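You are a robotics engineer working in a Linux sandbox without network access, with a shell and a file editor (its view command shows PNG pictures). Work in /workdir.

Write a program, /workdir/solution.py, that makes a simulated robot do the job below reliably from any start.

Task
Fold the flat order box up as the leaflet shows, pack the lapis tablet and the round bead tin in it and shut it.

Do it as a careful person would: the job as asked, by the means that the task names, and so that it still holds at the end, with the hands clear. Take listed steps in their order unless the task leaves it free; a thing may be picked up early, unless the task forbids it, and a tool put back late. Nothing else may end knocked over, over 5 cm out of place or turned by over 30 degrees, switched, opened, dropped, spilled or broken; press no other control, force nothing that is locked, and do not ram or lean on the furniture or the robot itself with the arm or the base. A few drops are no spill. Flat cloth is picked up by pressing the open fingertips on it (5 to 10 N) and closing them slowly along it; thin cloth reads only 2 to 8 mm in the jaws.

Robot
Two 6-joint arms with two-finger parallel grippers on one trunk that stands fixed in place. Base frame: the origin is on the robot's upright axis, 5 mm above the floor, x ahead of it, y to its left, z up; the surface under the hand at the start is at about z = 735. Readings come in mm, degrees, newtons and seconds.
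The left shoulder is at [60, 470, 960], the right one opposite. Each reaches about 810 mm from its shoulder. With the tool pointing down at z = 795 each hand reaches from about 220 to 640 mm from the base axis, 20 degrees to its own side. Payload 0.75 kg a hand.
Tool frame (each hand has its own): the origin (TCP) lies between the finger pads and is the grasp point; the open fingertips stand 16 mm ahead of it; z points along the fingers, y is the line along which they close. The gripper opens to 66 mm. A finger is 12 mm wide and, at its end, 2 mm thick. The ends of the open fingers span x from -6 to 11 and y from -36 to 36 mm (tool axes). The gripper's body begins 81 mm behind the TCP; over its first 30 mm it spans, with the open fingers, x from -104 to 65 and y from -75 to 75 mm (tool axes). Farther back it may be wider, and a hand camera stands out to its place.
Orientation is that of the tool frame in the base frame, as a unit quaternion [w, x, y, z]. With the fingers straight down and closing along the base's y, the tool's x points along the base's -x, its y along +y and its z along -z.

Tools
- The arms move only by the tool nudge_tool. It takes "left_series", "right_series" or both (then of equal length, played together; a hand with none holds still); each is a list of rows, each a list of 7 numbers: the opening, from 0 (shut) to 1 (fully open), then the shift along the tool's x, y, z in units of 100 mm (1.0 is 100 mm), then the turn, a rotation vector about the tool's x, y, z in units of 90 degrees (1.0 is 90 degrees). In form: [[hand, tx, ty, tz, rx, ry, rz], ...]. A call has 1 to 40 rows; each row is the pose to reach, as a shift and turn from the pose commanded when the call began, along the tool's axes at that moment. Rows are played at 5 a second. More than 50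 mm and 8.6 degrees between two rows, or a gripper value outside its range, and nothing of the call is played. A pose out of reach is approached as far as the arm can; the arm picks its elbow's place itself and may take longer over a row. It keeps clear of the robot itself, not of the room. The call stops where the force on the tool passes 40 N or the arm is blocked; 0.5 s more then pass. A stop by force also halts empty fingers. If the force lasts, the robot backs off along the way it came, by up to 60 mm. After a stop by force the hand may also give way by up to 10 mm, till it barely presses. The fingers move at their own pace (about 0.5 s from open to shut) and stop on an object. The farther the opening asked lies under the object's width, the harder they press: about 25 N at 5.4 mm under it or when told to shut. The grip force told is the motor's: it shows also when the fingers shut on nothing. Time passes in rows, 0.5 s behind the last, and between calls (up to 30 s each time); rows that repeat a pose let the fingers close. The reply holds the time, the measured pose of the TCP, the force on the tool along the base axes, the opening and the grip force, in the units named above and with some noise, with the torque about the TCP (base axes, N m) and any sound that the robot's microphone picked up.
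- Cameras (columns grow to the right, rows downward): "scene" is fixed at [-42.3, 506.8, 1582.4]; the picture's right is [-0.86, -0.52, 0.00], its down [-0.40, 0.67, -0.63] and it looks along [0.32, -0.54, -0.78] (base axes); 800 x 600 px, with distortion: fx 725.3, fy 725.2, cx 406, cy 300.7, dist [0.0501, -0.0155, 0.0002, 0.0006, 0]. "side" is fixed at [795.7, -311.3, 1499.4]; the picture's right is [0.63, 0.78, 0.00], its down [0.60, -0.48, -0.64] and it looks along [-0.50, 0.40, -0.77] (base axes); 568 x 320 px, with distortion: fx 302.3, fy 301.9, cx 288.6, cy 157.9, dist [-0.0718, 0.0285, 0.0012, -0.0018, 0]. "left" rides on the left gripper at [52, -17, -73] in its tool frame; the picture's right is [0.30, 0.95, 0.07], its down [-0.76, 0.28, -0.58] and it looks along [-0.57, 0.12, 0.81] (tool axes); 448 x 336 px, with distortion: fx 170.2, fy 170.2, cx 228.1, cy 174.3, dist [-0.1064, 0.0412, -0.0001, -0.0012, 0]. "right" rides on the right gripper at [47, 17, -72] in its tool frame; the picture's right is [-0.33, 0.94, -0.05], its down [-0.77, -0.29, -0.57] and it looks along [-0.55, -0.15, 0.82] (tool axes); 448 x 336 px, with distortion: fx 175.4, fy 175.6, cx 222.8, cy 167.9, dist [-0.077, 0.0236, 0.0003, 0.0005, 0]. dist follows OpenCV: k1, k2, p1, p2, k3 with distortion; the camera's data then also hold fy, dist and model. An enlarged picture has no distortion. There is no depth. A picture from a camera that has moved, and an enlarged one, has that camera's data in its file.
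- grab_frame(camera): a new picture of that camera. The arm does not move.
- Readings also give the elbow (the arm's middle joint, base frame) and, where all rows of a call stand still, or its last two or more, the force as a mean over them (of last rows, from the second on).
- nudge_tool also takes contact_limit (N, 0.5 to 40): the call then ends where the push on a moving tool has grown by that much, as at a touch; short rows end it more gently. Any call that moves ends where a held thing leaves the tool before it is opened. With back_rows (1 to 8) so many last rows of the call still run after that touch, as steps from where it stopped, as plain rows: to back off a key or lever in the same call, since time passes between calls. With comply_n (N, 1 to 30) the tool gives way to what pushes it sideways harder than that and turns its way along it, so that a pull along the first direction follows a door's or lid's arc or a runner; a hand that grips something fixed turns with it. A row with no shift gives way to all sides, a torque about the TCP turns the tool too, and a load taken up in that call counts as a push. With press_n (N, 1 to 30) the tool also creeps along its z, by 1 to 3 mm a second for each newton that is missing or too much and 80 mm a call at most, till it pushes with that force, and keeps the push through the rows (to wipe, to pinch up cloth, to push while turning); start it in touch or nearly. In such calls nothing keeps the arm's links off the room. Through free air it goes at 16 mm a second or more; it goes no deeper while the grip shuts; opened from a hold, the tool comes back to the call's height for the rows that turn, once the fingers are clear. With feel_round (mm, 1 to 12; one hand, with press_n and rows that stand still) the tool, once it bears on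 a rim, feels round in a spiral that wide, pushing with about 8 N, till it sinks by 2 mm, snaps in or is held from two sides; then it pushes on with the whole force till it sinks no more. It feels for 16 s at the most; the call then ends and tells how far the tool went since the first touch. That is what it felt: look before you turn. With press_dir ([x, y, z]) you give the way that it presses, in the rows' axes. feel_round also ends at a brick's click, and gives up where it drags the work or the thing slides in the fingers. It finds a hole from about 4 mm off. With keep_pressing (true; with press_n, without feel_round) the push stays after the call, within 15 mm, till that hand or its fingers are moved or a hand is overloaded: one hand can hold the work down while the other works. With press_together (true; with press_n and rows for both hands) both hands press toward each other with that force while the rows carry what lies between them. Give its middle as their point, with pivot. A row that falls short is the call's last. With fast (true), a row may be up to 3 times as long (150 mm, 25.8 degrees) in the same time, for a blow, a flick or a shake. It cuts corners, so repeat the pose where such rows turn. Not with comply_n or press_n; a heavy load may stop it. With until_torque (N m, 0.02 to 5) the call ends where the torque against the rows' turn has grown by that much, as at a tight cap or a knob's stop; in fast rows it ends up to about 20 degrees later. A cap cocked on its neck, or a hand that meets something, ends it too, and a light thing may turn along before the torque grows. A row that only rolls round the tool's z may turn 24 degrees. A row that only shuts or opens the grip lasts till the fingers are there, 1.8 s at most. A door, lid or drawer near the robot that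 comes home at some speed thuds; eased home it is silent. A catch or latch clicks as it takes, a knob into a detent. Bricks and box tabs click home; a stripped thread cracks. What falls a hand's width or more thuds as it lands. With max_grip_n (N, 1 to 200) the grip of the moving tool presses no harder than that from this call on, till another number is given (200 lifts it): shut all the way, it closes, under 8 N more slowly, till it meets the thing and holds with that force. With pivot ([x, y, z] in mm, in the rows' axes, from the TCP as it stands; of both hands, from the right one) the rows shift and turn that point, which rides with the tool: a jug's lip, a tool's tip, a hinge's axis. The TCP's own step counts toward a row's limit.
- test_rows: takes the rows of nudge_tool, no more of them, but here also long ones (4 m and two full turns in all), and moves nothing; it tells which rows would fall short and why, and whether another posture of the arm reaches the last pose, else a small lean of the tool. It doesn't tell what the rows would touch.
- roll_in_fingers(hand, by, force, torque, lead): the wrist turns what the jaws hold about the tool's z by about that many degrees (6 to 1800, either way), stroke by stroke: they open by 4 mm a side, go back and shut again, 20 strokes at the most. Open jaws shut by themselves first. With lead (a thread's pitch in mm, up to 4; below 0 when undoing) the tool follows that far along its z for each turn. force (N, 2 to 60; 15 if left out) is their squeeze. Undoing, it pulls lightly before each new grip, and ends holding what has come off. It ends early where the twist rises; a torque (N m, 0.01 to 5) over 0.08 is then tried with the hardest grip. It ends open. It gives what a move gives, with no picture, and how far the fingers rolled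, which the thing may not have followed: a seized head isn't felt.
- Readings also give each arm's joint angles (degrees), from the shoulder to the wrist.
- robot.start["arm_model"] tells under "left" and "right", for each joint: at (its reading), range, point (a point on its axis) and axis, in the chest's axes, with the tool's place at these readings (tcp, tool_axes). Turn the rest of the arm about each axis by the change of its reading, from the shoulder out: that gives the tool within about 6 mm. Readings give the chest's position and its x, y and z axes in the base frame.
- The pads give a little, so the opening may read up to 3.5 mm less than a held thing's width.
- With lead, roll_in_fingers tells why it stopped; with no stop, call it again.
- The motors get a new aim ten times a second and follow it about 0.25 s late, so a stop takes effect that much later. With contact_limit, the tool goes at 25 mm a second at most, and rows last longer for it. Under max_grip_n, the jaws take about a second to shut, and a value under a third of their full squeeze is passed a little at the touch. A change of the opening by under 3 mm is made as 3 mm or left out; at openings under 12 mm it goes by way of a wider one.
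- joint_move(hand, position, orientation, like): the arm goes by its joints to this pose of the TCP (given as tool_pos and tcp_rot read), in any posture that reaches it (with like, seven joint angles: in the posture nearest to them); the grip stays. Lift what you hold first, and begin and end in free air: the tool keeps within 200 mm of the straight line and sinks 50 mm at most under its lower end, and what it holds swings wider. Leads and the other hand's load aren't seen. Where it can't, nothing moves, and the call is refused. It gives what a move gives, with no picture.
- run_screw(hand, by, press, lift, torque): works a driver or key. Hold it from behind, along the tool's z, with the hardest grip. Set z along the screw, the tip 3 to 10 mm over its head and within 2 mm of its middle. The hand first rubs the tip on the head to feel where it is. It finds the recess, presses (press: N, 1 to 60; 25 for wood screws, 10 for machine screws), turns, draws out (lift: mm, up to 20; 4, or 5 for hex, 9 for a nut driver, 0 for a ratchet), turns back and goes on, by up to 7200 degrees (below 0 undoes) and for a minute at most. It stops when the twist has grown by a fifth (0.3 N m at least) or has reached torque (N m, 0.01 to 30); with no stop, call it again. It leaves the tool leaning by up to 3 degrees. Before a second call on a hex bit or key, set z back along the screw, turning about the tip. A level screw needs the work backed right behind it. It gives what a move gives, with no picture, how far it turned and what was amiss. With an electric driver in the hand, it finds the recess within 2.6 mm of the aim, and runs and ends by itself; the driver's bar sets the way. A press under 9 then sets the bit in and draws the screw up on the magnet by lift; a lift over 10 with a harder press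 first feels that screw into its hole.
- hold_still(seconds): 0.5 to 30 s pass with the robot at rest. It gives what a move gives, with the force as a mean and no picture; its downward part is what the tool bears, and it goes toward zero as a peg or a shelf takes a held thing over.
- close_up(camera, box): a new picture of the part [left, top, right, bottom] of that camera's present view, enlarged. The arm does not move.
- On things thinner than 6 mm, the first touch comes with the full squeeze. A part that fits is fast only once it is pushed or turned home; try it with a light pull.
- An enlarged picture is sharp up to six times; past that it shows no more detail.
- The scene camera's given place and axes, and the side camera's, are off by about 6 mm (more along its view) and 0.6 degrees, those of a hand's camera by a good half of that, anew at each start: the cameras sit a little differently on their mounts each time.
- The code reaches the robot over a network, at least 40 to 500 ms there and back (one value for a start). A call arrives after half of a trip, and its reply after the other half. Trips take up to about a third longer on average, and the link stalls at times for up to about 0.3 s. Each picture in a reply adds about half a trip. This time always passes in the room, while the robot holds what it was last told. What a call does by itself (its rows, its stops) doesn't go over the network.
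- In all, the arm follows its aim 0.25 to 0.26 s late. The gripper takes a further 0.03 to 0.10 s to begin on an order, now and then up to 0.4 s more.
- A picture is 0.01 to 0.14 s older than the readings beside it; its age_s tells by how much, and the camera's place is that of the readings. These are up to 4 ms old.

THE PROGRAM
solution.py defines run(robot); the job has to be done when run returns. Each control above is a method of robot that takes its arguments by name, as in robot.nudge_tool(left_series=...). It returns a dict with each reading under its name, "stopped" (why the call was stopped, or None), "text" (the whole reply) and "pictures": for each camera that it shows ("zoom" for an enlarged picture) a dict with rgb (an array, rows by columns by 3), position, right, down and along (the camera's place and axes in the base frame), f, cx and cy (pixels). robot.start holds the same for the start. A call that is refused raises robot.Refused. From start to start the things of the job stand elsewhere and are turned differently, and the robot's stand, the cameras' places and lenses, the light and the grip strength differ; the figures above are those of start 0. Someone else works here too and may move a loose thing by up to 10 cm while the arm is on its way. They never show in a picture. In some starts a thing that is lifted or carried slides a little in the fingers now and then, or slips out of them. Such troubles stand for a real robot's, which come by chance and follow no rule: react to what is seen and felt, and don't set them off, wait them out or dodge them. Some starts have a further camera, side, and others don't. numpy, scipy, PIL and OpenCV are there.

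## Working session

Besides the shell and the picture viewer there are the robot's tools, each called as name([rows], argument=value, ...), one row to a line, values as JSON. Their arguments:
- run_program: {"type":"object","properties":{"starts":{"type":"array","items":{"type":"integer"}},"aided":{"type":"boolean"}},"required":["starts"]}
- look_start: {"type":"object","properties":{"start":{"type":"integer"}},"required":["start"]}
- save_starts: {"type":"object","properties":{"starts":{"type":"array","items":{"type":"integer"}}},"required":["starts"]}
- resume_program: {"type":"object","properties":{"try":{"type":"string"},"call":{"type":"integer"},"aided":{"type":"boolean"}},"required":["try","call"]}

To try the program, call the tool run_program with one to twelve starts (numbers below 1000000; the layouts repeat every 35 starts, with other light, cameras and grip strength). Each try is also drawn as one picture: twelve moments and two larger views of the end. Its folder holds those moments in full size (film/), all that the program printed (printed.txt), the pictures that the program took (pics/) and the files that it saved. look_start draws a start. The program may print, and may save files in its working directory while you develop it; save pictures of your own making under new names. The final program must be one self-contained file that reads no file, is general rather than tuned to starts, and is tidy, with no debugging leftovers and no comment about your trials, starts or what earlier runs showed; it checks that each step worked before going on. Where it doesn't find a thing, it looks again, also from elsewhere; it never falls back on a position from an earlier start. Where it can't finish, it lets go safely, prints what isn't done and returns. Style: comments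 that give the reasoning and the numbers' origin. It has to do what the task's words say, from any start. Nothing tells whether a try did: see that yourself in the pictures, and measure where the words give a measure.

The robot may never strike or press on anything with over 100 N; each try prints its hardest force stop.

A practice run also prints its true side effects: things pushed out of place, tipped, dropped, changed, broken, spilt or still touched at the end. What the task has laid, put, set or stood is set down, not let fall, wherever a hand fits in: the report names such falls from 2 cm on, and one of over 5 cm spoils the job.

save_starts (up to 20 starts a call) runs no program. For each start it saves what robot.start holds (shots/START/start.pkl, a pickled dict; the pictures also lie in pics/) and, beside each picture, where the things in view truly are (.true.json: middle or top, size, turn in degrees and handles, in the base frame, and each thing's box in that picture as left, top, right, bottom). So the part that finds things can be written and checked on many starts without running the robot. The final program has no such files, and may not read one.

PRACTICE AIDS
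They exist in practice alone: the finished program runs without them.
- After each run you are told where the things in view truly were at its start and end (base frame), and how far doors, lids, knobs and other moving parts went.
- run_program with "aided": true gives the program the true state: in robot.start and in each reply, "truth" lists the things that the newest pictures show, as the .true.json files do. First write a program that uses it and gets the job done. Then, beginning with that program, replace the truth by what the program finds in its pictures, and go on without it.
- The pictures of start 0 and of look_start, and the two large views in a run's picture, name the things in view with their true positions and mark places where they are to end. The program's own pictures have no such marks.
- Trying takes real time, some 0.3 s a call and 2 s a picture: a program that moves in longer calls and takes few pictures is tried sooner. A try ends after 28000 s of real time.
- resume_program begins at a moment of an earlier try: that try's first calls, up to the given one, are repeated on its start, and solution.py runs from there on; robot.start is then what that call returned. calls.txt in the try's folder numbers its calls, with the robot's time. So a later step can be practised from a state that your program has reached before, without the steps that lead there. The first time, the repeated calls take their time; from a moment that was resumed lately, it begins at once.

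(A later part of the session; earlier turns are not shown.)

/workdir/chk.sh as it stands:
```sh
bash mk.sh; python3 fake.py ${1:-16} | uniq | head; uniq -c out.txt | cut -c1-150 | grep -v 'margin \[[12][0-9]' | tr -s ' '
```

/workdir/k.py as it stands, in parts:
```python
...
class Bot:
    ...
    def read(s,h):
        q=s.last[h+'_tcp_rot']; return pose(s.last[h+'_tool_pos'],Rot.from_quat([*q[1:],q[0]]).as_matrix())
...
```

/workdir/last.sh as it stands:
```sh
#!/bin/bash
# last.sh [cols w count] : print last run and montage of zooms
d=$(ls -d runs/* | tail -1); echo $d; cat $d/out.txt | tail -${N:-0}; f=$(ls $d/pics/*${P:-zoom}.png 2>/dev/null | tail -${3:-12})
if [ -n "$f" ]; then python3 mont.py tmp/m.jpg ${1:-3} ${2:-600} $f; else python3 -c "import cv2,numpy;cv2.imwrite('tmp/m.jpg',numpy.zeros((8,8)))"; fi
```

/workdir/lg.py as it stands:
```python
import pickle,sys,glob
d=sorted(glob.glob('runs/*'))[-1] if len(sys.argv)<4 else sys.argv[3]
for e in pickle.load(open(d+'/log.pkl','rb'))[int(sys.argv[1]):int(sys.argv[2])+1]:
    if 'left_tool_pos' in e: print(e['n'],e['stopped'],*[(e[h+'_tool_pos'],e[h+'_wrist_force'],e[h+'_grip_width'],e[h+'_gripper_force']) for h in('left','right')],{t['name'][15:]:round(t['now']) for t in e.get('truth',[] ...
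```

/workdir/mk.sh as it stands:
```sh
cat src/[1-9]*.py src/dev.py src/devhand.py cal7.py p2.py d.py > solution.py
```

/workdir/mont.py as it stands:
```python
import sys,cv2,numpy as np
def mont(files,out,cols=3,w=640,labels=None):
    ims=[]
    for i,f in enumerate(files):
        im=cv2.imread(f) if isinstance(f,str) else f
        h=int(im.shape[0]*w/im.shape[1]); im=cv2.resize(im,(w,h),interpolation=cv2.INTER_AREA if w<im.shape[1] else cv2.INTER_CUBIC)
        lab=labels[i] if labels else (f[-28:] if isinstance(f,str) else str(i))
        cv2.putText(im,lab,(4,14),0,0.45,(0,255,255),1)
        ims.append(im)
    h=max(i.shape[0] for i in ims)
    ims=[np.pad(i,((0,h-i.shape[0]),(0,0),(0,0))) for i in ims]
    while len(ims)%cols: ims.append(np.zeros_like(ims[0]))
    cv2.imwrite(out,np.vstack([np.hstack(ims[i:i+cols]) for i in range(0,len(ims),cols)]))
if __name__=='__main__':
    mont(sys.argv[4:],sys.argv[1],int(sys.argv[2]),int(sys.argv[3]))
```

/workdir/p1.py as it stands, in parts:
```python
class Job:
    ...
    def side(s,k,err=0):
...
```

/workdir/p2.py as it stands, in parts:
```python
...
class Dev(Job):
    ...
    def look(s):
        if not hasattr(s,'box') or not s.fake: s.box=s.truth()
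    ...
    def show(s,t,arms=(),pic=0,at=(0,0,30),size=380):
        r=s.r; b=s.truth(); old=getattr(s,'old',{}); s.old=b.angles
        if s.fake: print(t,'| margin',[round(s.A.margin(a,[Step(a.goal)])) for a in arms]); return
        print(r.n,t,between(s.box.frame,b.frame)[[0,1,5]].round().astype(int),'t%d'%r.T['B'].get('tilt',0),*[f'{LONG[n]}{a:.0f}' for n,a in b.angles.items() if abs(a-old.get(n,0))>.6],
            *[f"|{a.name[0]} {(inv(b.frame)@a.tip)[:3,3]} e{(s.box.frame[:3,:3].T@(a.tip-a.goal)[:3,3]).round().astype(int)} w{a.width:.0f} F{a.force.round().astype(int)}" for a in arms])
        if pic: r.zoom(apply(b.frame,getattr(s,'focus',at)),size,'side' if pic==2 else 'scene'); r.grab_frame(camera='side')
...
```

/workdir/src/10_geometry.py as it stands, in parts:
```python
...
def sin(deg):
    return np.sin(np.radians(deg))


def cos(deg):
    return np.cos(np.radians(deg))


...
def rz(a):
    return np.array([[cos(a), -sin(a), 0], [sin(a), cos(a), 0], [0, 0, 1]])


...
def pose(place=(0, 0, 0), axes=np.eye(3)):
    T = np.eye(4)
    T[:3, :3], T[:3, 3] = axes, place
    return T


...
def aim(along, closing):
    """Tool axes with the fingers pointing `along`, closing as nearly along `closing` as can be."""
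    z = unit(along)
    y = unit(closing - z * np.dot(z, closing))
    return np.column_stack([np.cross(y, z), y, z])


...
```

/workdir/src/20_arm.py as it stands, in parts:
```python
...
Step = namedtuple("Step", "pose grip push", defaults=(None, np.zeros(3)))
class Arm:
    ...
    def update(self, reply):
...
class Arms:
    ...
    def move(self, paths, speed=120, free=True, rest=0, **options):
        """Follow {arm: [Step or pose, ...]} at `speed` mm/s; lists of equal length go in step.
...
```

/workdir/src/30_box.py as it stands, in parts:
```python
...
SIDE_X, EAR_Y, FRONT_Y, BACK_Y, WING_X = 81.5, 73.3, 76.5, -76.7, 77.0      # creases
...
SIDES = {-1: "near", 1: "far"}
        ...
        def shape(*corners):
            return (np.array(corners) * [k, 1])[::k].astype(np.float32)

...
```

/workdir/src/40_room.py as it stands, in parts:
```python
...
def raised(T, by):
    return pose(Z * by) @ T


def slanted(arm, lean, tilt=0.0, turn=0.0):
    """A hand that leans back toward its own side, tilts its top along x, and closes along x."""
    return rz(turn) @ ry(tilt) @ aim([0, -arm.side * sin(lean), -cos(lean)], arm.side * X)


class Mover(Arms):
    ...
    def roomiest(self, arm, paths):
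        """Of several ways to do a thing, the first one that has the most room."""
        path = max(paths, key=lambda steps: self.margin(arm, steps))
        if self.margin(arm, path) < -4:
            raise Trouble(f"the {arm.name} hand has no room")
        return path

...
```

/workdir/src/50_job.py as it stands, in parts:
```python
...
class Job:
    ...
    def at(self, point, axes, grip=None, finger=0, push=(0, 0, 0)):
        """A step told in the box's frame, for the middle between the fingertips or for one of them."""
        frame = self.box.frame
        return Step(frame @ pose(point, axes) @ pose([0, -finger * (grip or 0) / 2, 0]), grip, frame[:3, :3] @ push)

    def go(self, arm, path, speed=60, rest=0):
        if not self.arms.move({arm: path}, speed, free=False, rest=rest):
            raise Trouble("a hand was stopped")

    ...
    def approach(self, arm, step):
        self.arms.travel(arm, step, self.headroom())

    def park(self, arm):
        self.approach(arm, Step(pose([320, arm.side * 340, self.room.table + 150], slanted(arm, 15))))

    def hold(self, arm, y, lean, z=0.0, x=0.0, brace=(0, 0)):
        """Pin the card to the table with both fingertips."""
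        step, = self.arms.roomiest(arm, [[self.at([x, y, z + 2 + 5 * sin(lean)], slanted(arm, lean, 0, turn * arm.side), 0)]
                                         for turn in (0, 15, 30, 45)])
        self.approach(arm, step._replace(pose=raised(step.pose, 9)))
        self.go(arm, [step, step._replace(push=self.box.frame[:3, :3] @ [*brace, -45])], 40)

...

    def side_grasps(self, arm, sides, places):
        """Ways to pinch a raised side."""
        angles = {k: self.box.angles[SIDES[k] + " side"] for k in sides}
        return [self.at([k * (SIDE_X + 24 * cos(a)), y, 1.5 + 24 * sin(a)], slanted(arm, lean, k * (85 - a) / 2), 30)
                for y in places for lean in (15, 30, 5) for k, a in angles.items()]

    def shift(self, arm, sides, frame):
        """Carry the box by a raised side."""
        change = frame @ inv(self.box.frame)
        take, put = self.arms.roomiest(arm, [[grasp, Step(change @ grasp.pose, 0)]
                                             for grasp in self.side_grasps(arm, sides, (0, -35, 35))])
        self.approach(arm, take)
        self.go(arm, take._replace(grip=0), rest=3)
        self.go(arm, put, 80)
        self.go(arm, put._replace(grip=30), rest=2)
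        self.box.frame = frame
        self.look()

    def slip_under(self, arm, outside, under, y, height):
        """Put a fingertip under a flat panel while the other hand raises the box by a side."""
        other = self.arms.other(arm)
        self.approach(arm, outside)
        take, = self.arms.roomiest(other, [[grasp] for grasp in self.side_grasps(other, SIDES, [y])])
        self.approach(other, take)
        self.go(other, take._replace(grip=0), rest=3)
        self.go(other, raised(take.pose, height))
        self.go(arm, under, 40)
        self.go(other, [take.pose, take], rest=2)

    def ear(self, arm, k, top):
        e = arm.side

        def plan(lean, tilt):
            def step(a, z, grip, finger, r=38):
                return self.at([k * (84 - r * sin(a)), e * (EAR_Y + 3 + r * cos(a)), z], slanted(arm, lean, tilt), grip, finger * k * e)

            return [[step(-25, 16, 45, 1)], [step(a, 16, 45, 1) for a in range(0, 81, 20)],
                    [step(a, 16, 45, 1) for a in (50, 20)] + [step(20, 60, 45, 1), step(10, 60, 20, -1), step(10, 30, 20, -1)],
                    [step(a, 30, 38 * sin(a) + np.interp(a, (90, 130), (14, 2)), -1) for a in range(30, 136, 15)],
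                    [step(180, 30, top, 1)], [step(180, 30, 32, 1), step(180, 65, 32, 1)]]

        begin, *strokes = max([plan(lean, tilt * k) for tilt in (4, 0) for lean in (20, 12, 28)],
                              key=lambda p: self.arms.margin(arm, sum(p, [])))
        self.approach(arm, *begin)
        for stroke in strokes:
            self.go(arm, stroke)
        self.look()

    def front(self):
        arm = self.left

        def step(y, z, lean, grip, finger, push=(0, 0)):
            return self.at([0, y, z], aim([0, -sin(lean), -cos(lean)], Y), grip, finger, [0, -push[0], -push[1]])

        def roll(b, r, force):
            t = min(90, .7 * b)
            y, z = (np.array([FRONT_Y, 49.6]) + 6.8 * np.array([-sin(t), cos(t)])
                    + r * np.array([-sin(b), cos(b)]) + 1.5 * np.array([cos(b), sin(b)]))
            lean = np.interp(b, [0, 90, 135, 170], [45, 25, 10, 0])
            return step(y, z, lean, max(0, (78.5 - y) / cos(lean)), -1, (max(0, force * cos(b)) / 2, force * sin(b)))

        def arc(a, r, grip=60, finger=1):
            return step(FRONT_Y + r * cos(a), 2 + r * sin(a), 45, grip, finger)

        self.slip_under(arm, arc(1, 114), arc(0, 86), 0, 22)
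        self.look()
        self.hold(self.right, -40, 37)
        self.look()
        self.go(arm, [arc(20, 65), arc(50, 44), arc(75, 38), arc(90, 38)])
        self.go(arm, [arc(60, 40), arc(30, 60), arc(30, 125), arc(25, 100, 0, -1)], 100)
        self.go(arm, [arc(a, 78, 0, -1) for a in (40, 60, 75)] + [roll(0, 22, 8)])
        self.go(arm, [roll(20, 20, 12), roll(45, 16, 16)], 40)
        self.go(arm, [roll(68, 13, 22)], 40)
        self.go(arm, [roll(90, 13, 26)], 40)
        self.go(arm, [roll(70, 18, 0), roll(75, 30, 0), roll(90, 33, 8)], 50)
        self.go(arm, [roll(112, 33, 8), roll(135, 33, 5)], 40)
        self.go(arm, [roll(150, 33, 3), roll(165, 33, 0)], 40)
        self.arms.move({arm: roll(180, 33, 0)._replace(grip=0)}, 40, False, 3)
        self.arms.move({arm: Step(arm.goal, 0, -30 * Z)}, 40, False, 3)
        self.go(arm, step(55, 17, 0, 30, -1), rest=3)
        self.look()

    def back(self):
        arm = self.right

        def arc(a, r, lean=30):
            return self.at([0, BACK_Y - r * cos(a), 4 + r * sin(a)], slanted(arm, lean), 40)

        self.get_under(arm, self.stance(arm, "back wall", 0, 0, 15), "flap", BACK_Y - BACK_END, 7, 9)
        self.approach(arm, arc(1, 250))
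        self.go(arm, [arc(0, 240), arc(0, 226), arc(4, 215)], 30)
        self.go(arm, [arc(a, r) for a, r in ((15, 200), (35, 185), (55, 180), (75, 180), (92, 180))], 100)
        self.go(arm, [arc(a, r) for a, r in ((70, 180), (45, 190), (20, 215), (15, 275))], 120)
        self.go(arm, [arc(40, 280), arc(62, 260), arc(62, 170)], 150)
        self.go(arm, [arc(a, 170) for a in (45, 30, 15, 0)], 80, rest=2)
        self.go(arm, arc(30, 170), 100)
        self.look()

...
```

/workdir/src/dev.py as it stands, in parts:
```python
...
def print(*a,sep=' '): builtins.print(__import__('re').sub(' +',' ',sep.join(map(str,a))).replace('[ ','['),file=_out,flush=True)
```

```bash
cd /workdir && N=40 bash last.sh 4 400 8
```

```text
runs/045_start16
 # 0 start stopped in row 7 (left hand): the held thing left the tool; the commanded pose is now the measured one stopped in row 7 (left hand): the held thing left the tool; the commanded pose is now the measured one
2 [0 0 0] t0 Rs88 Ls88 Rf90 Lf90 Rb87 Lb83 F90 T57 I120 |l [-3.2 73.2 21.3] e[0 0 0] w10 F[0 -1 5] |r [4. -36.2 5.9] e[0 0 0] w0 F[2 0 3]
3 steps [0 0 0] t0 |r [3.9 -36.3 5.9] e[0 0 0] w0 F[5 6 21]
4 steps [0 0 0] t0 I122 |l [-3.3 77.3 20.2] e[-1 1 -1] w16 F[9 -16 -2]
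5 steps [0 0 0] t0 T59 I121 |l [-4.1 77.9 14. ] e[-1 2 -5] w17 F[1 -12 8]
6 steps [0 0 0] t0 T60 I120 |l [-5.2 77.9 7.7] e[-2 2 -9] w17 F[3 -16 8]
7 steps [-1 0 0] t0 |l [-5.2 78.2 7.7] e[-3 3 -9] w17 F[6 -20 6]
8 steps [-1 1 0] t0 |l [-5. 78.4 7.6] e[-3 3 -9] w17 F[4 -21 11]
9 steps [-2 4 0] t0 |l [-6.1 73.9 3.3] e[-4 10 -14] w8 F[-11 15 6]
10 steps [-1 4 0] t0 F89 T48 I110 |l [-4.1 69. 11.5] e[-2 0 -6] w30 F[8 -10 -5]
10 [-1 4 0] t0
```

```bash
cd /workdir
python3 - <<'E'
s=open('src/50_job.py').read()
a=s.index('    def front(self'); b=s.index('    def back(self')
s=s[:a]+'''    def front(self):
        arm = self.left

        def step(y, z, lean, grip, finger, push=(0, 0)):
            return self.at([45, y, z], aim([0, -sin(lean), -cos(lean)], Y), grip, finger, [0, -push[0], -push[1]])

        def arc(a, r, grip=60, finger=1):
            return step(FRONT_Y + r * cos(a), 2 + r * sin(a), 45, grip, finger)

        def astride(y, z, lean, push=(0, 0)):
            return step(y, z, lean, (79 - y) / cos(lean), -1, push)

        self.slip_under(arm, arc(1, 114), arc(0, 86), 0, 26)
        self.look()
        self.hold(self.right, -40, 37, x=10)
        self.look()
        self.go(arm, [arc(20, 65), arc(50, 44), arc(75, 38), arc(90, 38)])
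        self.go(arm, [arc(60, 40), arc(30, 60), arc(30, 125), arc(25, 100, 0, -1)], 100)
        self.go(arm, [arc(a, 84, 0, -1) for a in (40, 60, 75)] + [astride(78, 88, 45, (3, 0))])
        self.go(arm, [astride(64, 86, 41, (4, 2)), astride(49, 78, 35, (3, 5))], 50)
        self.go(arm, [astride(39, 66, 28, (0, 7)), astride(34, 52, 22, (0, 8))], 50)
        self.go(arm, [astride(34, 38, 12, (0, 10)), astride(34, 24, 0, (0, 10))], 50)
        self.go(arm, astride(36, 7, 0, (0, 5)), 50)
        self.go(arm, astride(52, 6, 0)._replace(grip=27), 20, rest=1)
        self.arms.move({arm: step(73, 8, 0, 4, 0)}, 10, free=False, rest=3)
        self.go(arm, step(73, 8, 0, 9, 0), rest=2)
        self.look()
        press, = self.arms.roomiest(self.right, [[self.at([-62, 70.5, 52], slanted(self.right, lean, tilt), 0)]
                                                 for lean in (5, 10, 15) for tilt in (-6, -12, -18)])
        self.approach(self.right, press._replace(pose=raised(press.pose, 9)))
        for force in (10, 25, 40, 50):
            self.go(self.right, press._replace(push=-force * Z), 40)
        self.go(self.right, [press, raised(press.pose, 15)])
        self.go(arm, step(73, 8, 0, 36, 0), rest=3)
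        self.look()

'''+s[b:]
open('src/50_job.py','w').write(s)
E
cat > d.py <<'E'
def steps(j,L,R):
    z=j.room.table
    if j.fake: j.box.frame=pose([420,12,z],rz(1)); j.box.angles.update({'near side':85,'far side':85}); j.hold(R,-40,37)
    j.focus=(0,70,30); j.front(); j.show('',pic=1); j.park(R); j.park(L); j.show('',pic=1)
E
bash chk.sh
```

```text
 2 | margin []
```

resume_program(try="040_start16", call=246, aided=true)

```text
start 16: the program ran to its end; ended at 451 s after 63 calls; force stops 0; side effects: order box front is still touched; order box inner is still touched; order box back is still touched; order box right dust is still touched; picture: runs/046_start16/film.png
truly, at the start (base frame, mm): flat order box middle [427.0, -49.0, 750.0], turned 161.0 degrees; lapis tablet middle [497.0, 169.0, 757.0], turned -121.0 degrees; flat order box inside top [426.0, -51.0, 752.0], turned 161.0 degrees; round bead tin middle [468.0, 249.0, 758.0], turned -21.0 degrees; flat order box right front ear middle [361.0, 82.0, 750.0], turned to -0.0 degrees (shut 90.0, open 0.0); flat order box inner wall middle [478.0, 97.0, 750.0], turned to -0.0 degrees (shut 90.0, open 0.0); flat order box wall top middle [469.0, 72.0, 750.0], turned to -0.0 degrees (shut 90.0, open 0.0); flat order box front wall middle [460.0, 46.0, 750.0], turned to -0.0 degrees (shut 90.0, open 0.0); flat order box right back ear middle [294.0, -109.0, 750.0], turned to 0.0 degrees (shut 90.0, open 0.0); flat order box right side middle [327.0, -14.0, 750.0], turned to -0.0 degrees (shut 90.0, open 0.0); flat order box back wall middle [393.0, -144.0, 750.0], turned to -0.0 degrees (shut 90.0, open 0.0); flat order box right lid wing middle [270.0, -206.0, 750.0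], turned to 0.0 degrees (shut 90.0, open 0.0); flat order box lid middle [361.0, -234.0, 750.0], turned to -0.0 degrees (shut 90.0, open 0.0); flat order box left front ear middle [560.0, 12.0, 750.0], turned to -0.0 degrees (shut 90.0, open 0.0); flat order box left back ear middle [493.0, -179.0, 750.0], turned to 0.0 degrees (shut 90.0, open 0.0); flat order box left side middle [526.0, -84.0, 750.0], turned to -0.0 degrees (shut 90.0, open 0.0)
truly, at the end (base frame, mm): flat order box middle [269.0, 331.0, 882.0], turned 108.0 degrees; lapis tablet middle [542.0, 313.0, 757.0], turned -1.0 degrees; flat order box inside top [267.0, 331.0, 883.0], turned 108.0 degrees; round bead tin middle [389.0, 346.0, 758.0], turned 0.0 degrees; flat order box left front ear middle [345.0, 324.0, 935.0], turned to 89.3 degrees (shut 90.0, open 0.0); flat order box inner wall middle [317.0, 368.0, 917.0], turned to 99.4 degrees (shut 90.0, open 0.0); flat order box front wall middle [336.0, 369.0, 909.0], turned to 85.6 degrees (shut 90.0, open 0.0); flat order box wall top middle [329.0, 381.0, 932.0], turned to 43.7 degrees (shut 90.0, open 0.0); flat order box left side middle [284.0, 274.0, 943.0], turned to 89.1 degrees (shut 90.0, open 0.0); flat order box right front ear middle [318.0, 411.0, 883.0], turned to 89.3 degrees (shut 90.0, open 0.0); flat order box right side middle [241.0, 410.0, 862.0], turned to 89.0 degrees (shut 90.0, open 0.0); flat order box left back ear middle [202.0, 268.0, 924.0], turned to 75.0 degrees (shut 90.0, open 0.0); flat order box right back ear middle [179.0, 362.0, 869.0], turned to 87.1 degrees (shut 90.0, open 0.0); flat order box back wall middle [174.0, 297.0, 875.0], turned to 4.3 degrees (shut 90.0, open 0.0); flat order box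 lid middle [82.0, 271.0, 879.0], turned to 5.3 degrees (shut 90.0, open 0.0); flat order box left lid wing middle [105.0, 191.0, 927.0], turned to 0.0 degrees (shut 90.0, open 0.0)
truly, parts that move: flat order box right front ear turns from 90 (shut) to 0 (open) degrees: -0 at the start, -0 to 96.8 on the way, 89.3 at the end; flat order box inner wall turns from 90 (shut) to 0 (open) degrees: -0 at the start, -0 to 129.2 on the way, 99.4 at the end; flat order box wall top turns from 90 (shut) to 0 (open) degrees: -0 at the start, -0 to 98.2 on the way, 43.7 at the end; flat order box front wall turns from 90 (shut) to 0 (open) degrees: -0 at the start, -0 to 90.6 on the way, 85.6 at the end; flat order box right back ear turns from 90 (shut) to 0 (open) degrees: 0 at the start, 0 to 87.4 on the way, 87.1 at the end; flat order box right side turns from 90 (shut) to 0 (open) degrees: -0 at the start, -0 to 90.5 on the way, 89 at the end; flat order box back wall turns from 90 (shut) to 0 (open) degrees: -0 at the start, -1.9 to 5.4 on the way, 4.3 at the end; flat order box right lid wing turns from 90 (shut) to 0 (open) degrees: 0 at the start, 0 to 0.1 on the way, 0.1 at the end
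```

```bash
cd /workdir && N=40 bash last.sh 2 600 2
```

```text
runs/046_start16
16 slip_under [-1 -6 -1] t0 Rs89 Ls85 Rf81 Lf80 Rb87 Lb83 |r [-82.6 6. 25.6] e[1 1 0] w2 F[1 2 1]
17 slip_under [-3 -6 0] t7 Rs82 |r [-81.6 6. 50.4] e[-1 0 -1] w2 F[-1 0 -3]
18 slip_under [-3 -8 -1] t7 F2 |l [47.4 151.8 22.6] e[2 2 -1] w60 F[-5 3 3]
19 slip_under [-2 -6 -1] t1 Rs84 F3 T1 I1 Bk1 |r [-83. 5.5 26.3] e[-1 1 1] w30 F[0 0 2]
23 hold [2 -1 1] t0 Ls91 Lb76 F4 T2 I2 Bk0 |r [8.4 -39.6 5.9] e[1 0 1] w0 F[1 1 26]
24 front [0 0 0] t0 Rs81 Ls90 Rf89 Lf89 Lb75 F86 T1 |l [49.3 60.2 61.1] e[4 5 0] w60 F[-5 7 2]
25 front [0 -1 0] t0 Rf81 Lf86 F40 |l [43.9 169.4 42.5] e[-1 2 -2] w0 F[1 0 3]
26 front [0 0 0] t0 Rs79 Rf89 Lf90 F89 T4 I3 |l [43.9 78.6 87.8] e[-1 0 0] w2 F[-5 4 2]
27 front [0 -1 0] t0 Rf95 Lf90 F91 T34 I14 |l [45.1 63.5 69. ] e[0 -1 2] w36 F[-6 5 5]
28 front [0 -1 0] t0 Rs88 Rf97 T77 I21 |l [44.7 58.3 38.1] e[0 1 -5] w50 F[-7 6 5]
29 front [0 -1 0] t0 Rs90 Rf92 T98 I34 |l [43.6 58.2 18.4] e[-1 1 -6] w47 F[-8 7 5]
30 front [0 -1 0] t0 Rf91 T97 I36 |l [42.7 56.5 3.6] e[-2 -2 -3] w44 F[2 -4 3]
31 front [0 0 0] t0 Rs90 Rf90 F87 T44 I108 |l [42.9 63.9 2.7] e[-2 -2 -3] w29 F[1 -3 -8]
32 front [-2 1 1] t0 F89 T27 I127 |l [42.7 65.2 2.6] e[-5 -7 -5] w26 F[13 -17 -7]
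33 front [-2 1 1] t0 T26 I128 |l [42.7 65. 2.6] e[-5 -6 -5] w25 F[11 -17 -7]
41 front [5 7 -1] t1 T25 I129 |r [-69.7 57.5 39. ] e[-2 -5 -13] w0 F[-1 0 4]
42 front [5 6 0] t1 |r [-69.7 57.5 38.4] e[-2 -6 -14] w0 F[2 2 4]
43 front [5 6 0] t1 |r [-69.8 57.4 38. ] e[-3 -6 -14] w0 F[-2 -4 16]
44 front [5 6 0] t1 |r [-69.6 57.1 37.8] e[-3 -7 -14] w0 F[-1 -4 20]
45 front [5 6 0] t1 |r [-65.9 63.2 65.5] e[2 0 -2] w0 F[0 -2 -4]
46 front [1 11 0] t2 Ls89 F85 T44 I99 Bk-2 Lid-1 |l [43.8 62.4 5.8] e[0 1 -2] w35 F[5 -5 -3]
46 [0 0 0] t2
61 [-140 317 -70] t30 I99 Bk4 Lid5
```

View /workdir/tmp/m.jpg

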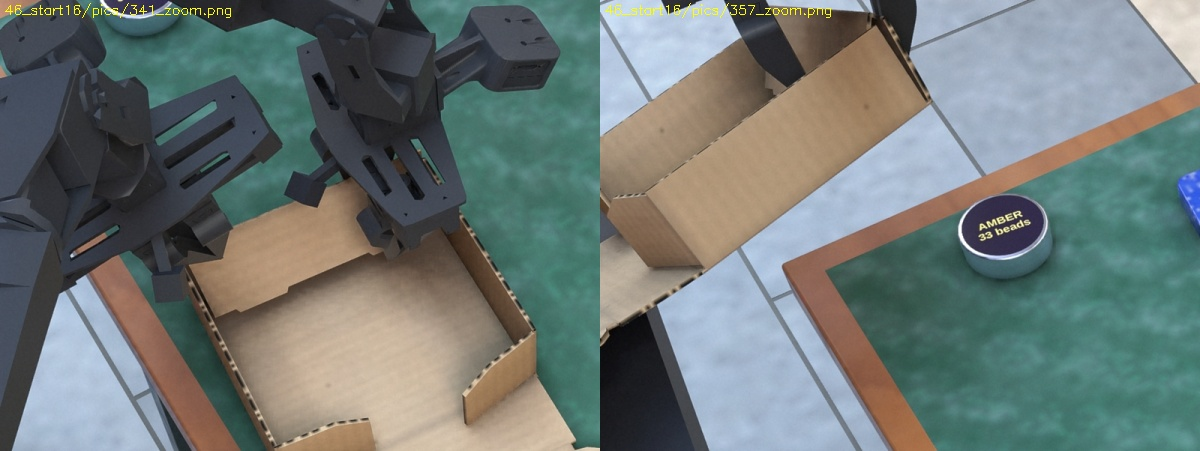

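```bash
cd /workdir
python3 - <<'E'
s=open('src/50_job.py').read()
a=s.index('        self.go(arm, [astride(64, 86'); b=s.index('        self.look()\n        press,')
s=s[:a]+'''        self.go(arm, [astride(64, 86, 41, (4, 2)), astride(49, 78, 35, (3, 3)), astride(39, 66, 28, (0, 4)),
                      astride(34, 52, 22, (0, 4)), astride(34, 38, 12, (0, 4)), astride(34, 24, 0, (0, 5)),
                      astride(35, 7, 0, (0, 4))], 60)
        self.go(arm, astride(56, 6, 0), 20, rest=2)
        self.go(arm, [astride(20, 8, 0), astride(20, 35, 10), astride(20, 60, 25), astride(36, 60, 25)], 80)
        self.go(arm, [astride(37, 41, 14, (0, 2)), astride(43, 29, 3, (0, 2)), astride(52, 21, 0)], 50)
        self.go(arm, [astride(63, 18, 0), step(73, 18, 0, 7, 0)], 15, rest=2)
'''+s[b:]
s=s.replace("self.hold(self.right, -40, 37, x=10)","self.hold(self.right, -36, 35)")
s=s.replace("step(73, 8, 0, 36, 0), rest=3","astride(20, 18, 0), rest=3")
open('src/50_job.py','w').write(s)
E
bash chk.sh
```

```text
 1 hands 11 [array([29., -77., -104.]), array([-114., -7., -112.])]
 1 hands 12 [array([14., -77., -104.]), array([-98., -28., -112.])]
 1 hands 10 [array([29., -77., -104.]), array([-114., -7., -112.])]
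 2 | margin []
```

resume_program(try="040_start16", call=246, aided=true)

```text
start 16: the program ran to its end; ended at 403 s after 28 calls; force stops 1, the hardest at 40 N; side effects: order box is still touched; order box front is still touched; order box inner is still touched; picture: runs/047_start16/film.png
truly, at the start (base frame, mm): flat order box middle [427.0, -49.0, 750.0], turned 161.0 degrees; lapis tablet middle [497.0, 169.0, 757.0], turned -121.0 degrees; flat order box inside top [426.0, -51.0, 752.0], turned 161.0 degrees; round bead tin middle [468.0, 249.0, 758.0], turned -21.0 degrees; flat order box right front ear middle [361.0, 82.0, 750.0], turned to -0.0 degrees (shut 90.0, open 0.0); flat order box inner wall middle [478.0, 97.0, 750.0], turned to -0.0 degrees (shut 90.0, open 0.0); flat order box wall top middle [469.0, 72.0, 750.0], turned to -0.0 degrees (shut 90.0, open 0.0); flat order box front wall middle [460.0, 46.0, 750.0], turned to -0.0 degrees (shut 90.0, open 0.0); flat order box right back ear middle [294.0, -109.0, 750.0], turned to 0.0 degrees (shut 90.0, open 0.0); flat order box right side middle [327.0, -14.0, 750.0], turned to -0.0 degrees (shut 90.0, open 0.0); flat order box back wall middle [393.0, -144.0, 750.0], turned to -0.0 degrees (shut 90.0, open 0.0); flat order box right lid wing middle [270.0, -206.0, 750.0], turned to 0.0 degrees (shut 90.0, open 0.0); flat order box lid middle [361.0, -234.0, 750.0], turned to -0.0 degrees (shut 90.0, open 0.0); flat order box left front ear middle [560.0, 12.0, 750.0], turned to -0.0 degrees (shut 90.0, open 0.0); flat order box left back ear middle [493.0, -179.0, 750.0], turned to 0.0 degrees (shut 90.0, open 0.0); flat order box left side middle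 [526.0, -84.0, 750.0], turned to -0.0 degrees (shut 90.0, open 0.0)
truly, at the end (base frame, mm): flat order box middle [417.0, 11.0, 750.0], turned -179.0 degrees; lapis tablet middle [542.0, 313.0, 757.0], turned -1.0 degrees; flat order box inside top [417.0, 9.0, 752.0], turned -179.0 degrees; round bead tin middle [389.0, 346.0, 758.0], turned 0.0 degrees; flat order box left front ear middle [473.0, 80.0, 778.0], turned to 98.7 degrees (shut 90.0, open 0.0); flat order box inner wall middle [417.0, 60.0, 799.0], turned to 76.2 degrees (shut 90.0, open 0.0); flat order box wall top middle [416.0, 85.0, 801.0], turned to 26.1 degrees (shut 90.0, open 0.0); flat order box back wall middle [418.0, -90.0, 750.0], turned to 0.0 degrees (shut 90.0, open 0.0); flat order box right back ear middle [360.0, -64.0, 778.0], turned to 87.3 degrees (shut 90.0, open 0.0); flat order box left back ear middle [476.0, -65.0, 778.0], turned to 82.9 degrees (shut 90.0, open 0.0); flat order box front wall middle [416.0, 87.0, 774.0], turned to 91.4 degrees (shut 90.0, open 0.0); flat order box left side middle [502.0, 12.0, 774.0], turned to 82.1 degrees (shut 90.0, open 0.0); flat order box right side middle [332.0, 10.0, 774.0], turned to 82.1 degrees (shut 90.0, open 0.0); flat order box right front ear middle [360.0, 79.0, 778.0], turned to 98.7 degrees (shut 90.0, open 0.0); flat order box lid middle [419.0, -185.0, 750.0], turned to -0.0 degrees (shut 90.0, open 0.0); flat order box left lid wing middle [514.0, -187.0, 750.0], turned to 0.0 degrees (shut 90.0, open 0.0)
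truly, parts that move: flat order box right front ear turns from 90 (shut) to 0 (open) degrees: -0 at the start, -0 to 98.7 on the way, 98.7 at the end; flat order box inner wall turns from 90 (shut) to 0 (open) degrees: -0 at the start, -0 to 76.8 on the way, 76.2 at the end; flat order box wall top turns from 90 (shut) to 0 (open) degrees: -0 at the start, -0 to 26.1 on the way, 26.1 at the end; flat order box front wall turns from 90 (shut) to 0 (open) degrees: -0 at the start, -0 to 91.4 on the way, 91.4 at the end; flat order box right back ear turns from 90 (shut) to 0 (open) degrees: 0 at the start, 0 to 87.4 on the way, 87.3 at the end; flat order box right side turns from 90 (shut) to 0 (open) degrees: -0 at the start, -0 to 89 on the way, 82.1 at the end; flat order box back wall turns from 90 (shut) to 0 (open) degrees: -0 at the start, -0 to 1.2 on the way, 0 at the end; flat order box right lid wing turns from 90 (shut) to 0 (open) degrees: 0 at the start, 0 to 0.1 on the way, 0.1 at the end
```

```bash
cd /workdir && N=18 bash last.sh 2 600 2
```

```text
runs/047_start16
15 slip_under [-2 -5 0] t0 Rs89 Ls85 Rf81 Lf80 Rb87 Lb83 |r [-82. 4.7 23.6] e[0 0 -2] w2 F[2 1 -3]
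16 slip_under [-1 -3 0] t8 Rs81 |r [-81.7 4.3 51.5] e[1 2 0] w2 F[-1 -1 -3]
17 slip_under [-2 -4 -1] t8 |l [45.6 147.1 22. ] e[0 2 -1] w60 F[-5 3 3]
18 slip_under [-2 -4 -1] t2 Rs84 F2 T1 I1 Bk1 |r [-82. 5. 26.2] e[0 2 1] w30 F[1 1 3]
24 hold [0 -1 0] t0 F5 T2 I2 Bk0 |r [0.1 -35.5 5.7] e[0 0 1] w0 F[1 0 28]
25 front [0 0 0] t0 Rs81 Ls82 Rf89 Lf89 F86 T1 |l [48.5 60.3 59.7] e[4 5 -1] w60 F[-7 7 2]
26 front [0 0 0] t0 Rf81 Lf80 F40 |l [43.4 169.8 43.3] e[-2 3 -1] w0 F[1 0 2]
27 front [0 0 0] t0 Rs79 Ls80 Rf90 Lf90 F90 T4 I3 |l [44.2 78. 86.8] e[-1 -1 -1] w2 F[-6 5 2]
 # 28 nudge_tool stopped in row 19 (left hand): the force on the tool passed its limit at 40 N (the readings are from after the stop); the commanded pose is now the measured one stopped in row 19 (left hand): the force on the tool passed its limit at 40 N (the readings are from after the stop); the commanded pose is now the measured one
28 front [0 0 0] t0 Rs82 Ls82 Rf99 Lf99 F91 T26 I77 |l [50.4 54.5 46.1] e[0 0 0] w46 F[-3 3 6]
 File "solution.py", line 989, in front
 self.go(arm, [astride(64, 86, 41, (4, 2)), astride(49, 78, 35, (3, 3)), astride(39, 66, 28, (0, 4)),
 astride(34, 52, 22, (0, 4)), astride(34, 38, 12, (0, 4)), astride(34, 24, 0, (0, 5)),
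 astride(35, 7, 0, (0, 4))], 60)
 File "solution.py", line 826, in go
 raise Trouble("a hand was stopped")
<run_path>.Trouble: a hand was stopped
[ WARN:0@0.009] global loadsave.cpp:1063 imwrite_ Unsupported depth image for selected encoder is fallbacked to CV_8U.
```

View /workdir/tmp/m.jpg

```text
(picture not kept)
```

```bash
cd /workdir && ls runs/047*/film; python3 -c "
import cv2,glob
a=cv2.imread(sorted(glob.glob('runs/047*/film/*'))[-1]); b=cv2.imread(glob.glob('runs/047*/film.png')[0]); print(a.shape,b.shape); cv2.imwrite('tmp/m.jpg',b[b.shape[0]*3//5:])"; python3 lg.py 27 28
```

```text
00_357s.png
01_357s.png
02_358s.png
03_358s.png
04_358s.png
05_378s.png
06_378s.png
07_398s.png
08_398s.png
09_398s.png
10_403s.png
11_403s.png
(400, 640, 3) (1000, 1280, 3)
27 None ([471.2, 103.0, 853.6], [-5.9, 5.1, 2.0], 1.9, 0.0) ([416.1, -30.3, 769.5], [0.7, -0.1, 28.3], 0.0, 25.6) {'inner wall': 3, 'back wall': 0, 'wall top': 4, 'front wall': 90}
28 stopped in row 19 (left hand): the force on the tool passed its limit at 40 N (the readings are from after the stop); the commanded pose is now the measured one ([468.8, 64.4, 813.6], [-2.6, 2.6, 5.7], 45.8, 0.1) ([416.3, -30.3, 769.5], [-2.1, -3.7, 6.4], 0.0, 25.5) {'inner wall': 77, 'wall top': 26, 'back wall': 0, 'front wall': 91}
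```

View /workdir/tmp/m.jpg

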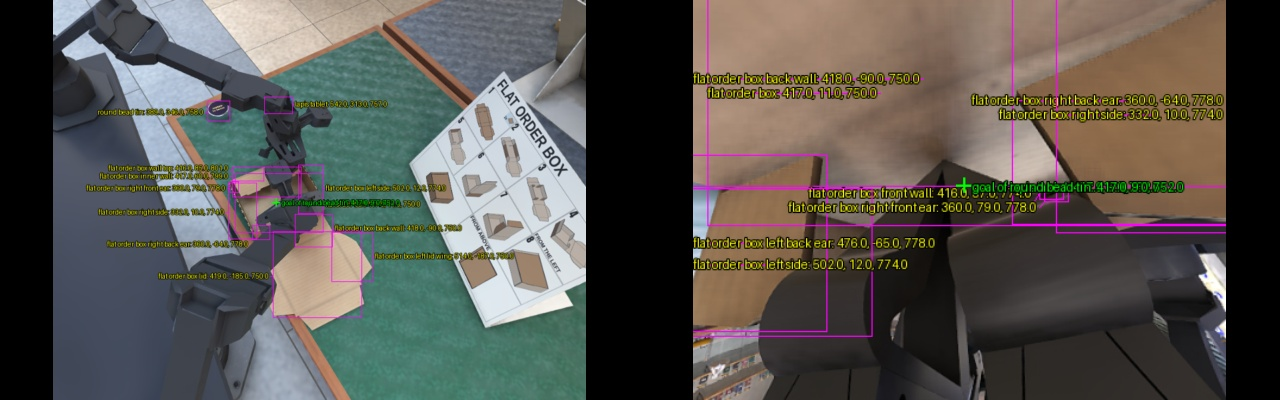

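```bash
cd /workdir
python3 - <<'E'
s=open('src/50_job.py').read()
a=s.index('    def side_grasps'); b=s.index('    def shift(self')
s=s[:a]+'''    def side_grasp(self, arm, k, y, lean):
        a = self.box.angles[SIDES[k] + " side"]
        return self.at([k * (SIDE_X + 24 * cos(a)), y, 1.5 + 24 * sin(a)], slanted(arm, lean), 30)

'''+s[b:]
s=s.replace('''        take, put = self.arms.roomiest(arm, [[grasp, Step(change @ grasp.pose, 0)]
                                             for grasp in self.side_grasps(arm, sides, (0, -35, 35))])
''','''        grasps = [self.side_grasp(arm, k, y, lean) for y in (0, -30, 30) for lean in (15, 30, 5) for k in sides]
        take, put = self.arms.roomiest(arm, [[grasp, Step(change @ grasp.pose, 0)] for grasp in grasps])
''')
a=s.index('    def slip_under'); b=s.index('    def ear(self')
s=s[:a]+'''    def slip_under(self, arm, outside, under, take, height):
        """Put a fingertip under a flat panel while the other hand raises the box by a side."""
        other = self.arms.other(arm)
        self.approach(other, take)
        self.go(other, take._replace(grip=0), rest=3)
        self.look()
        self.approach(arm, outside())
        self.go(other, raised(take.pose, height))
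        self.go(arm, under(), 40)
        self.go(other, [take.pose, Step(take.pose, push=-30 * Z)])
        self.look()

'''+s[b:]
s=s.replace('''        self.slip_under(arm, arc(1, 114), arc(0, 86), 0, 26)
        self.look()
        self.hold(self.right, -36, 35)
        self.look()
''','''        self.slip_under(arm, lambda: arc(1, 114), lambda: arc(0, 86), self.side_grasp(self.right, 1, -25, 35), 20)
''')
s=s.replace('''astride(39, 66, 28, (0, 4)),
                      astride(34, 52, 22, (0, 4)), astride(34, 38''','''astride(39, 66, 28, (0, 4)),
                      astride(34, 52, 22, (0, 4))])
        self.go(arm, [astride(34, 38''')
open('src/50_job.py','w').write(s)
E
bash chk.sh
```

```text
 2 | margin []
```

resume_program(try="040_start16", call=246, aided=true)

```text
start 16: the program ran to its end; ended at 396 s after 21 calls; force stops 0; side effects: order box front is still touched; order box inner is still touched; order box left side is still touched; picture: runs/048_start16/film.png
truly, at the start (base frame, mm): flat order box middle [427.0, -49.0, 750.0], turned 161.0 degrees; lapis tablet middle [497.0, 169.0, 757.0], turned -121.0 degrees; flat order box inside top [426.0, -51.0, 752.0], turned 161.0 degrees; round bead tin middle [468.0, 249.0, 758.0], turned -21.0 degrees; flat order box right front ear middle [361.0, 82.0, 750.0], turned to -0.0 degrees (shut 90.0, open 0.0); flat order box inner wall middle [478.0, 97.0, 750.0], turned to -0.0 degrees (shut 90.0, open 0.0); flat order box wall top middle [469.0, 72.0, 750.0], turned to -0.0 degrees (shut 90.0, open 0.0); flat order box front wall middle [460.0, 46.0, 750.0], turned to -0.0 degrees (shut 90.0, open 0.0); flat order box right back ear middle [294.0, -109.0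, 750.0], turned to 0.0 degrees (shut 90.0, open 0.0); flat order box right side middle [327.0, -14.0, 750.0], turned to -0.0 degrees (shut 90.0, open 0.0); flat order box back wall middle [393.0, -144.0, 750.0], turned to -0.0 degrees (shut 90.0, open 0.0); flat order box right lid wing middle [270.0, -206.0, 750.0], turned to 0.0 degrees (shut 90.0, open 0.0); flat order box lid middle [361.0, -234.0, 750.0], turned to -0.0 degrees (shut 90.0, open 0.0); flat order box left front ear middle [560.0, 12.0, 750.0], turned to -0.0 degrees (shut 90.0, open 0.0); flat order box left back ear middle [493.0, -179.0, 750.0], turned to 0.0 degrees (shut 90.0, open 0.0); flat order box left side middle [526.0, -84.0, 750.0], turned to -0.0 degrees (shut 90.0, open 0.0)
truly, at the end (base frame, mm): flat order box middle [420.0, 9.0, 750.0], turned -178.0 degrees; lapis tablet middle [542.0, 313.0, 757.0], turned -1.0 degrees; flat order box inside top [420.0, 7.0, 752.0], turned -178.0 degrees; round bead tin middle [389.0, 346.0, 758.0], turned 0.0 degrees; flat order box left side middle [502.0, 11.0, 774.0], turned to 89.7 degrees (shut 90.0, open 0.0); flat order box left front ear middle [470.0, 84.0, 774.0], turned to 89.1 degrees (shut 90.0, open 0.0); flat order box inner wall middle [418.0, 65.0, 802.0], turned to 59.1 degrees (shut 90.0, open 0.0); flat order box wall top middle [418.0, 91.0, 801.0], turned to 42.3 degrees (shut 90.0, open 0.0); flat order box left back ear middle [477.0, -66.0, 774.0], turned to 82.9 degrees (shut 90.0, open 0.0); flat order box front wall middle [418.0, 89.0, 774.0], turned to 81.4 degrees (shut 90.0, open 0.0); flat order box right front ear middle [363.0, 82.0, 777.0], turned to 88.3 degrees (shut 90.0, open 0.0); flat order box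 back wall middle [423.0, -92.0, 750.0], turned to 0.0 degrees (shut 90.0, open 0.0); flat order box right back ear middle [365.0, -67.0, 777.0], turned to 87.2 degrees (shut 90.0, open 0.0); flat order box right side middle [336.0, 7.0, 774.0], turned to 84.3 degrees (shut 90.0, open 0.0); flat order box left lid wing middle [521.0, -187.0, 750.0], turned to 0.1 degrees (shut 90.0, open 0.0); flat order box lid middle [425.0, -187.0, 750.0], turned to -0.0 degrees (shut 90.0, open 0.0)
truly, parts that move: flat order box right front ear turns from 90 (shut) to 0 (open) degrees: -0 at the start, -0 to 97.4 on the way, 88.3 at the end; flat order box inner wall turns from 90 (shut) to 0 (open) degrees: -0 at the start, -0 to 112.7 on the way, 59.1 at the end; flat order box wall top turns from 90 (shut) to 0 (open) degrees: -0 at the start, -0 to 97.4 on the way, 42.3 at the end; flat order box front wall turns from 90 (shut) to 0 (open) degrees: -0 at the start, -0 to 90.5 on the way, 81.4 at the end; flat order box right back ear turns from 90 (shut) to 0 (open) degrees: 0 at the start, 0 to 87.4 on the way, 87.2 at the end; flat order box right side turns from 90 (shut) to 0 (open) degrees: -0 at the start, -0 to 90.3 on the way, 84.3 at the end; flat order box back wall turns from 90 (shut) to 0 (open) degrees: -0 at the start, -0.3 to -0 on the way, 0 at the end; flat order box right lid wing turns from 90 (shut) to 0 (open) degrees: 0 at the start, 0 to 0 on the way, 0 at the end
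```

```bash
cd /workdir && N=28 bash last.sh 2 600 2
```

```text
runs/048_start16
7 slip_under [3 -6 0] t0 Rs84 Ls89 Rf81 Lf80 Rb87 Lb83 |r [81.3 -18.6 25. ] e[1 0 0] w2 F[-10 -8 1]
12 slip_under [1 2 0] t8 Ls82 |r [80.4 -18.7 50.8] e[2 2 5] w2 F[-2 -1 -3]
13 slip_under [1 2 0] t8 |l [44.4 140.6 24.1] e[0 1 1] w60 F[-6 3 4]
14 slip_under [-2 -1 0] t0 Ls90 F7 T3 I3 |r [81.3 -18.6 24.1] e[-1 0 -1] w2 F[5 5 18]
15 front [0 0 0] t0 Rs81 Ls89 Rf89 Lf89 F87 T1 I1 |l [47.3 59.8 61. ] e[2 5 0] w60 F[-7 7 3]
16 front [0 0 0] t0 Rf81 Lf86 F40 |l [44.9 167.8 45.5] e[0 1 1] w0 F[1 -1 2]
17 front [0 0 0] t0 Rs79 Rf89 Lf90 F89 T4 I3 |l [44.2 77.9 89.4] e[-1 0 2] w2 F[-6 6 2]
18 front [0 0 0] t0 Rs84 Rf97 F90 T62 I23 |l [45.1 56.5 47.2] e[0 0 4] w48 F[-5 5 4]
19 front [0 0 0] t0 Rs90 Rf92 T97 I38 |l [42.2 57.1 4.8] e[-3 0 -2] w45 F[-5 3 4]
20 front [0 0 0] t0 Rf90 F88 T40 I113 |l [42.6 64.3 2.8] e[-2 -3 -3] w28 F[6 -8 -4]
 # 21 nudge_tool stopped in row 10 (left hand): the held thing left the tool; the commanded pose is now the measured one stopped in row 10 (left hand): the held thing left the tool; the commanded pose is now the measured one
21 front [0 -1 0] t0 Rs84 Rf88 F82 T42 I59 |l [46. 62. 44.3] e[0 0 0] w48 F[-1 1 0]
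 File "solution.py", line 1172, in steps
 j.focus=(0,70,30); j.front(); j.show('',pic=1); j.park(R); j.park(L); j.show('',pic=1)
 File "solution.py", line 990, in front
 self.go(arm, [astride(20, 8, 0), astride(20, 35, 10), astride(20, 60, 25), astride(36, 60, 25)], 80)
 File "solution.py", line 826, in go
 raise Trouble("a hand was stopped")
<run_path>.Trouble: a hand was stopped
[ WARN:0@0.013] global loadsave.cpp:1063 imwrite_ Unsupported depth image for selected encoder is fallbacked to CV_8U.
```

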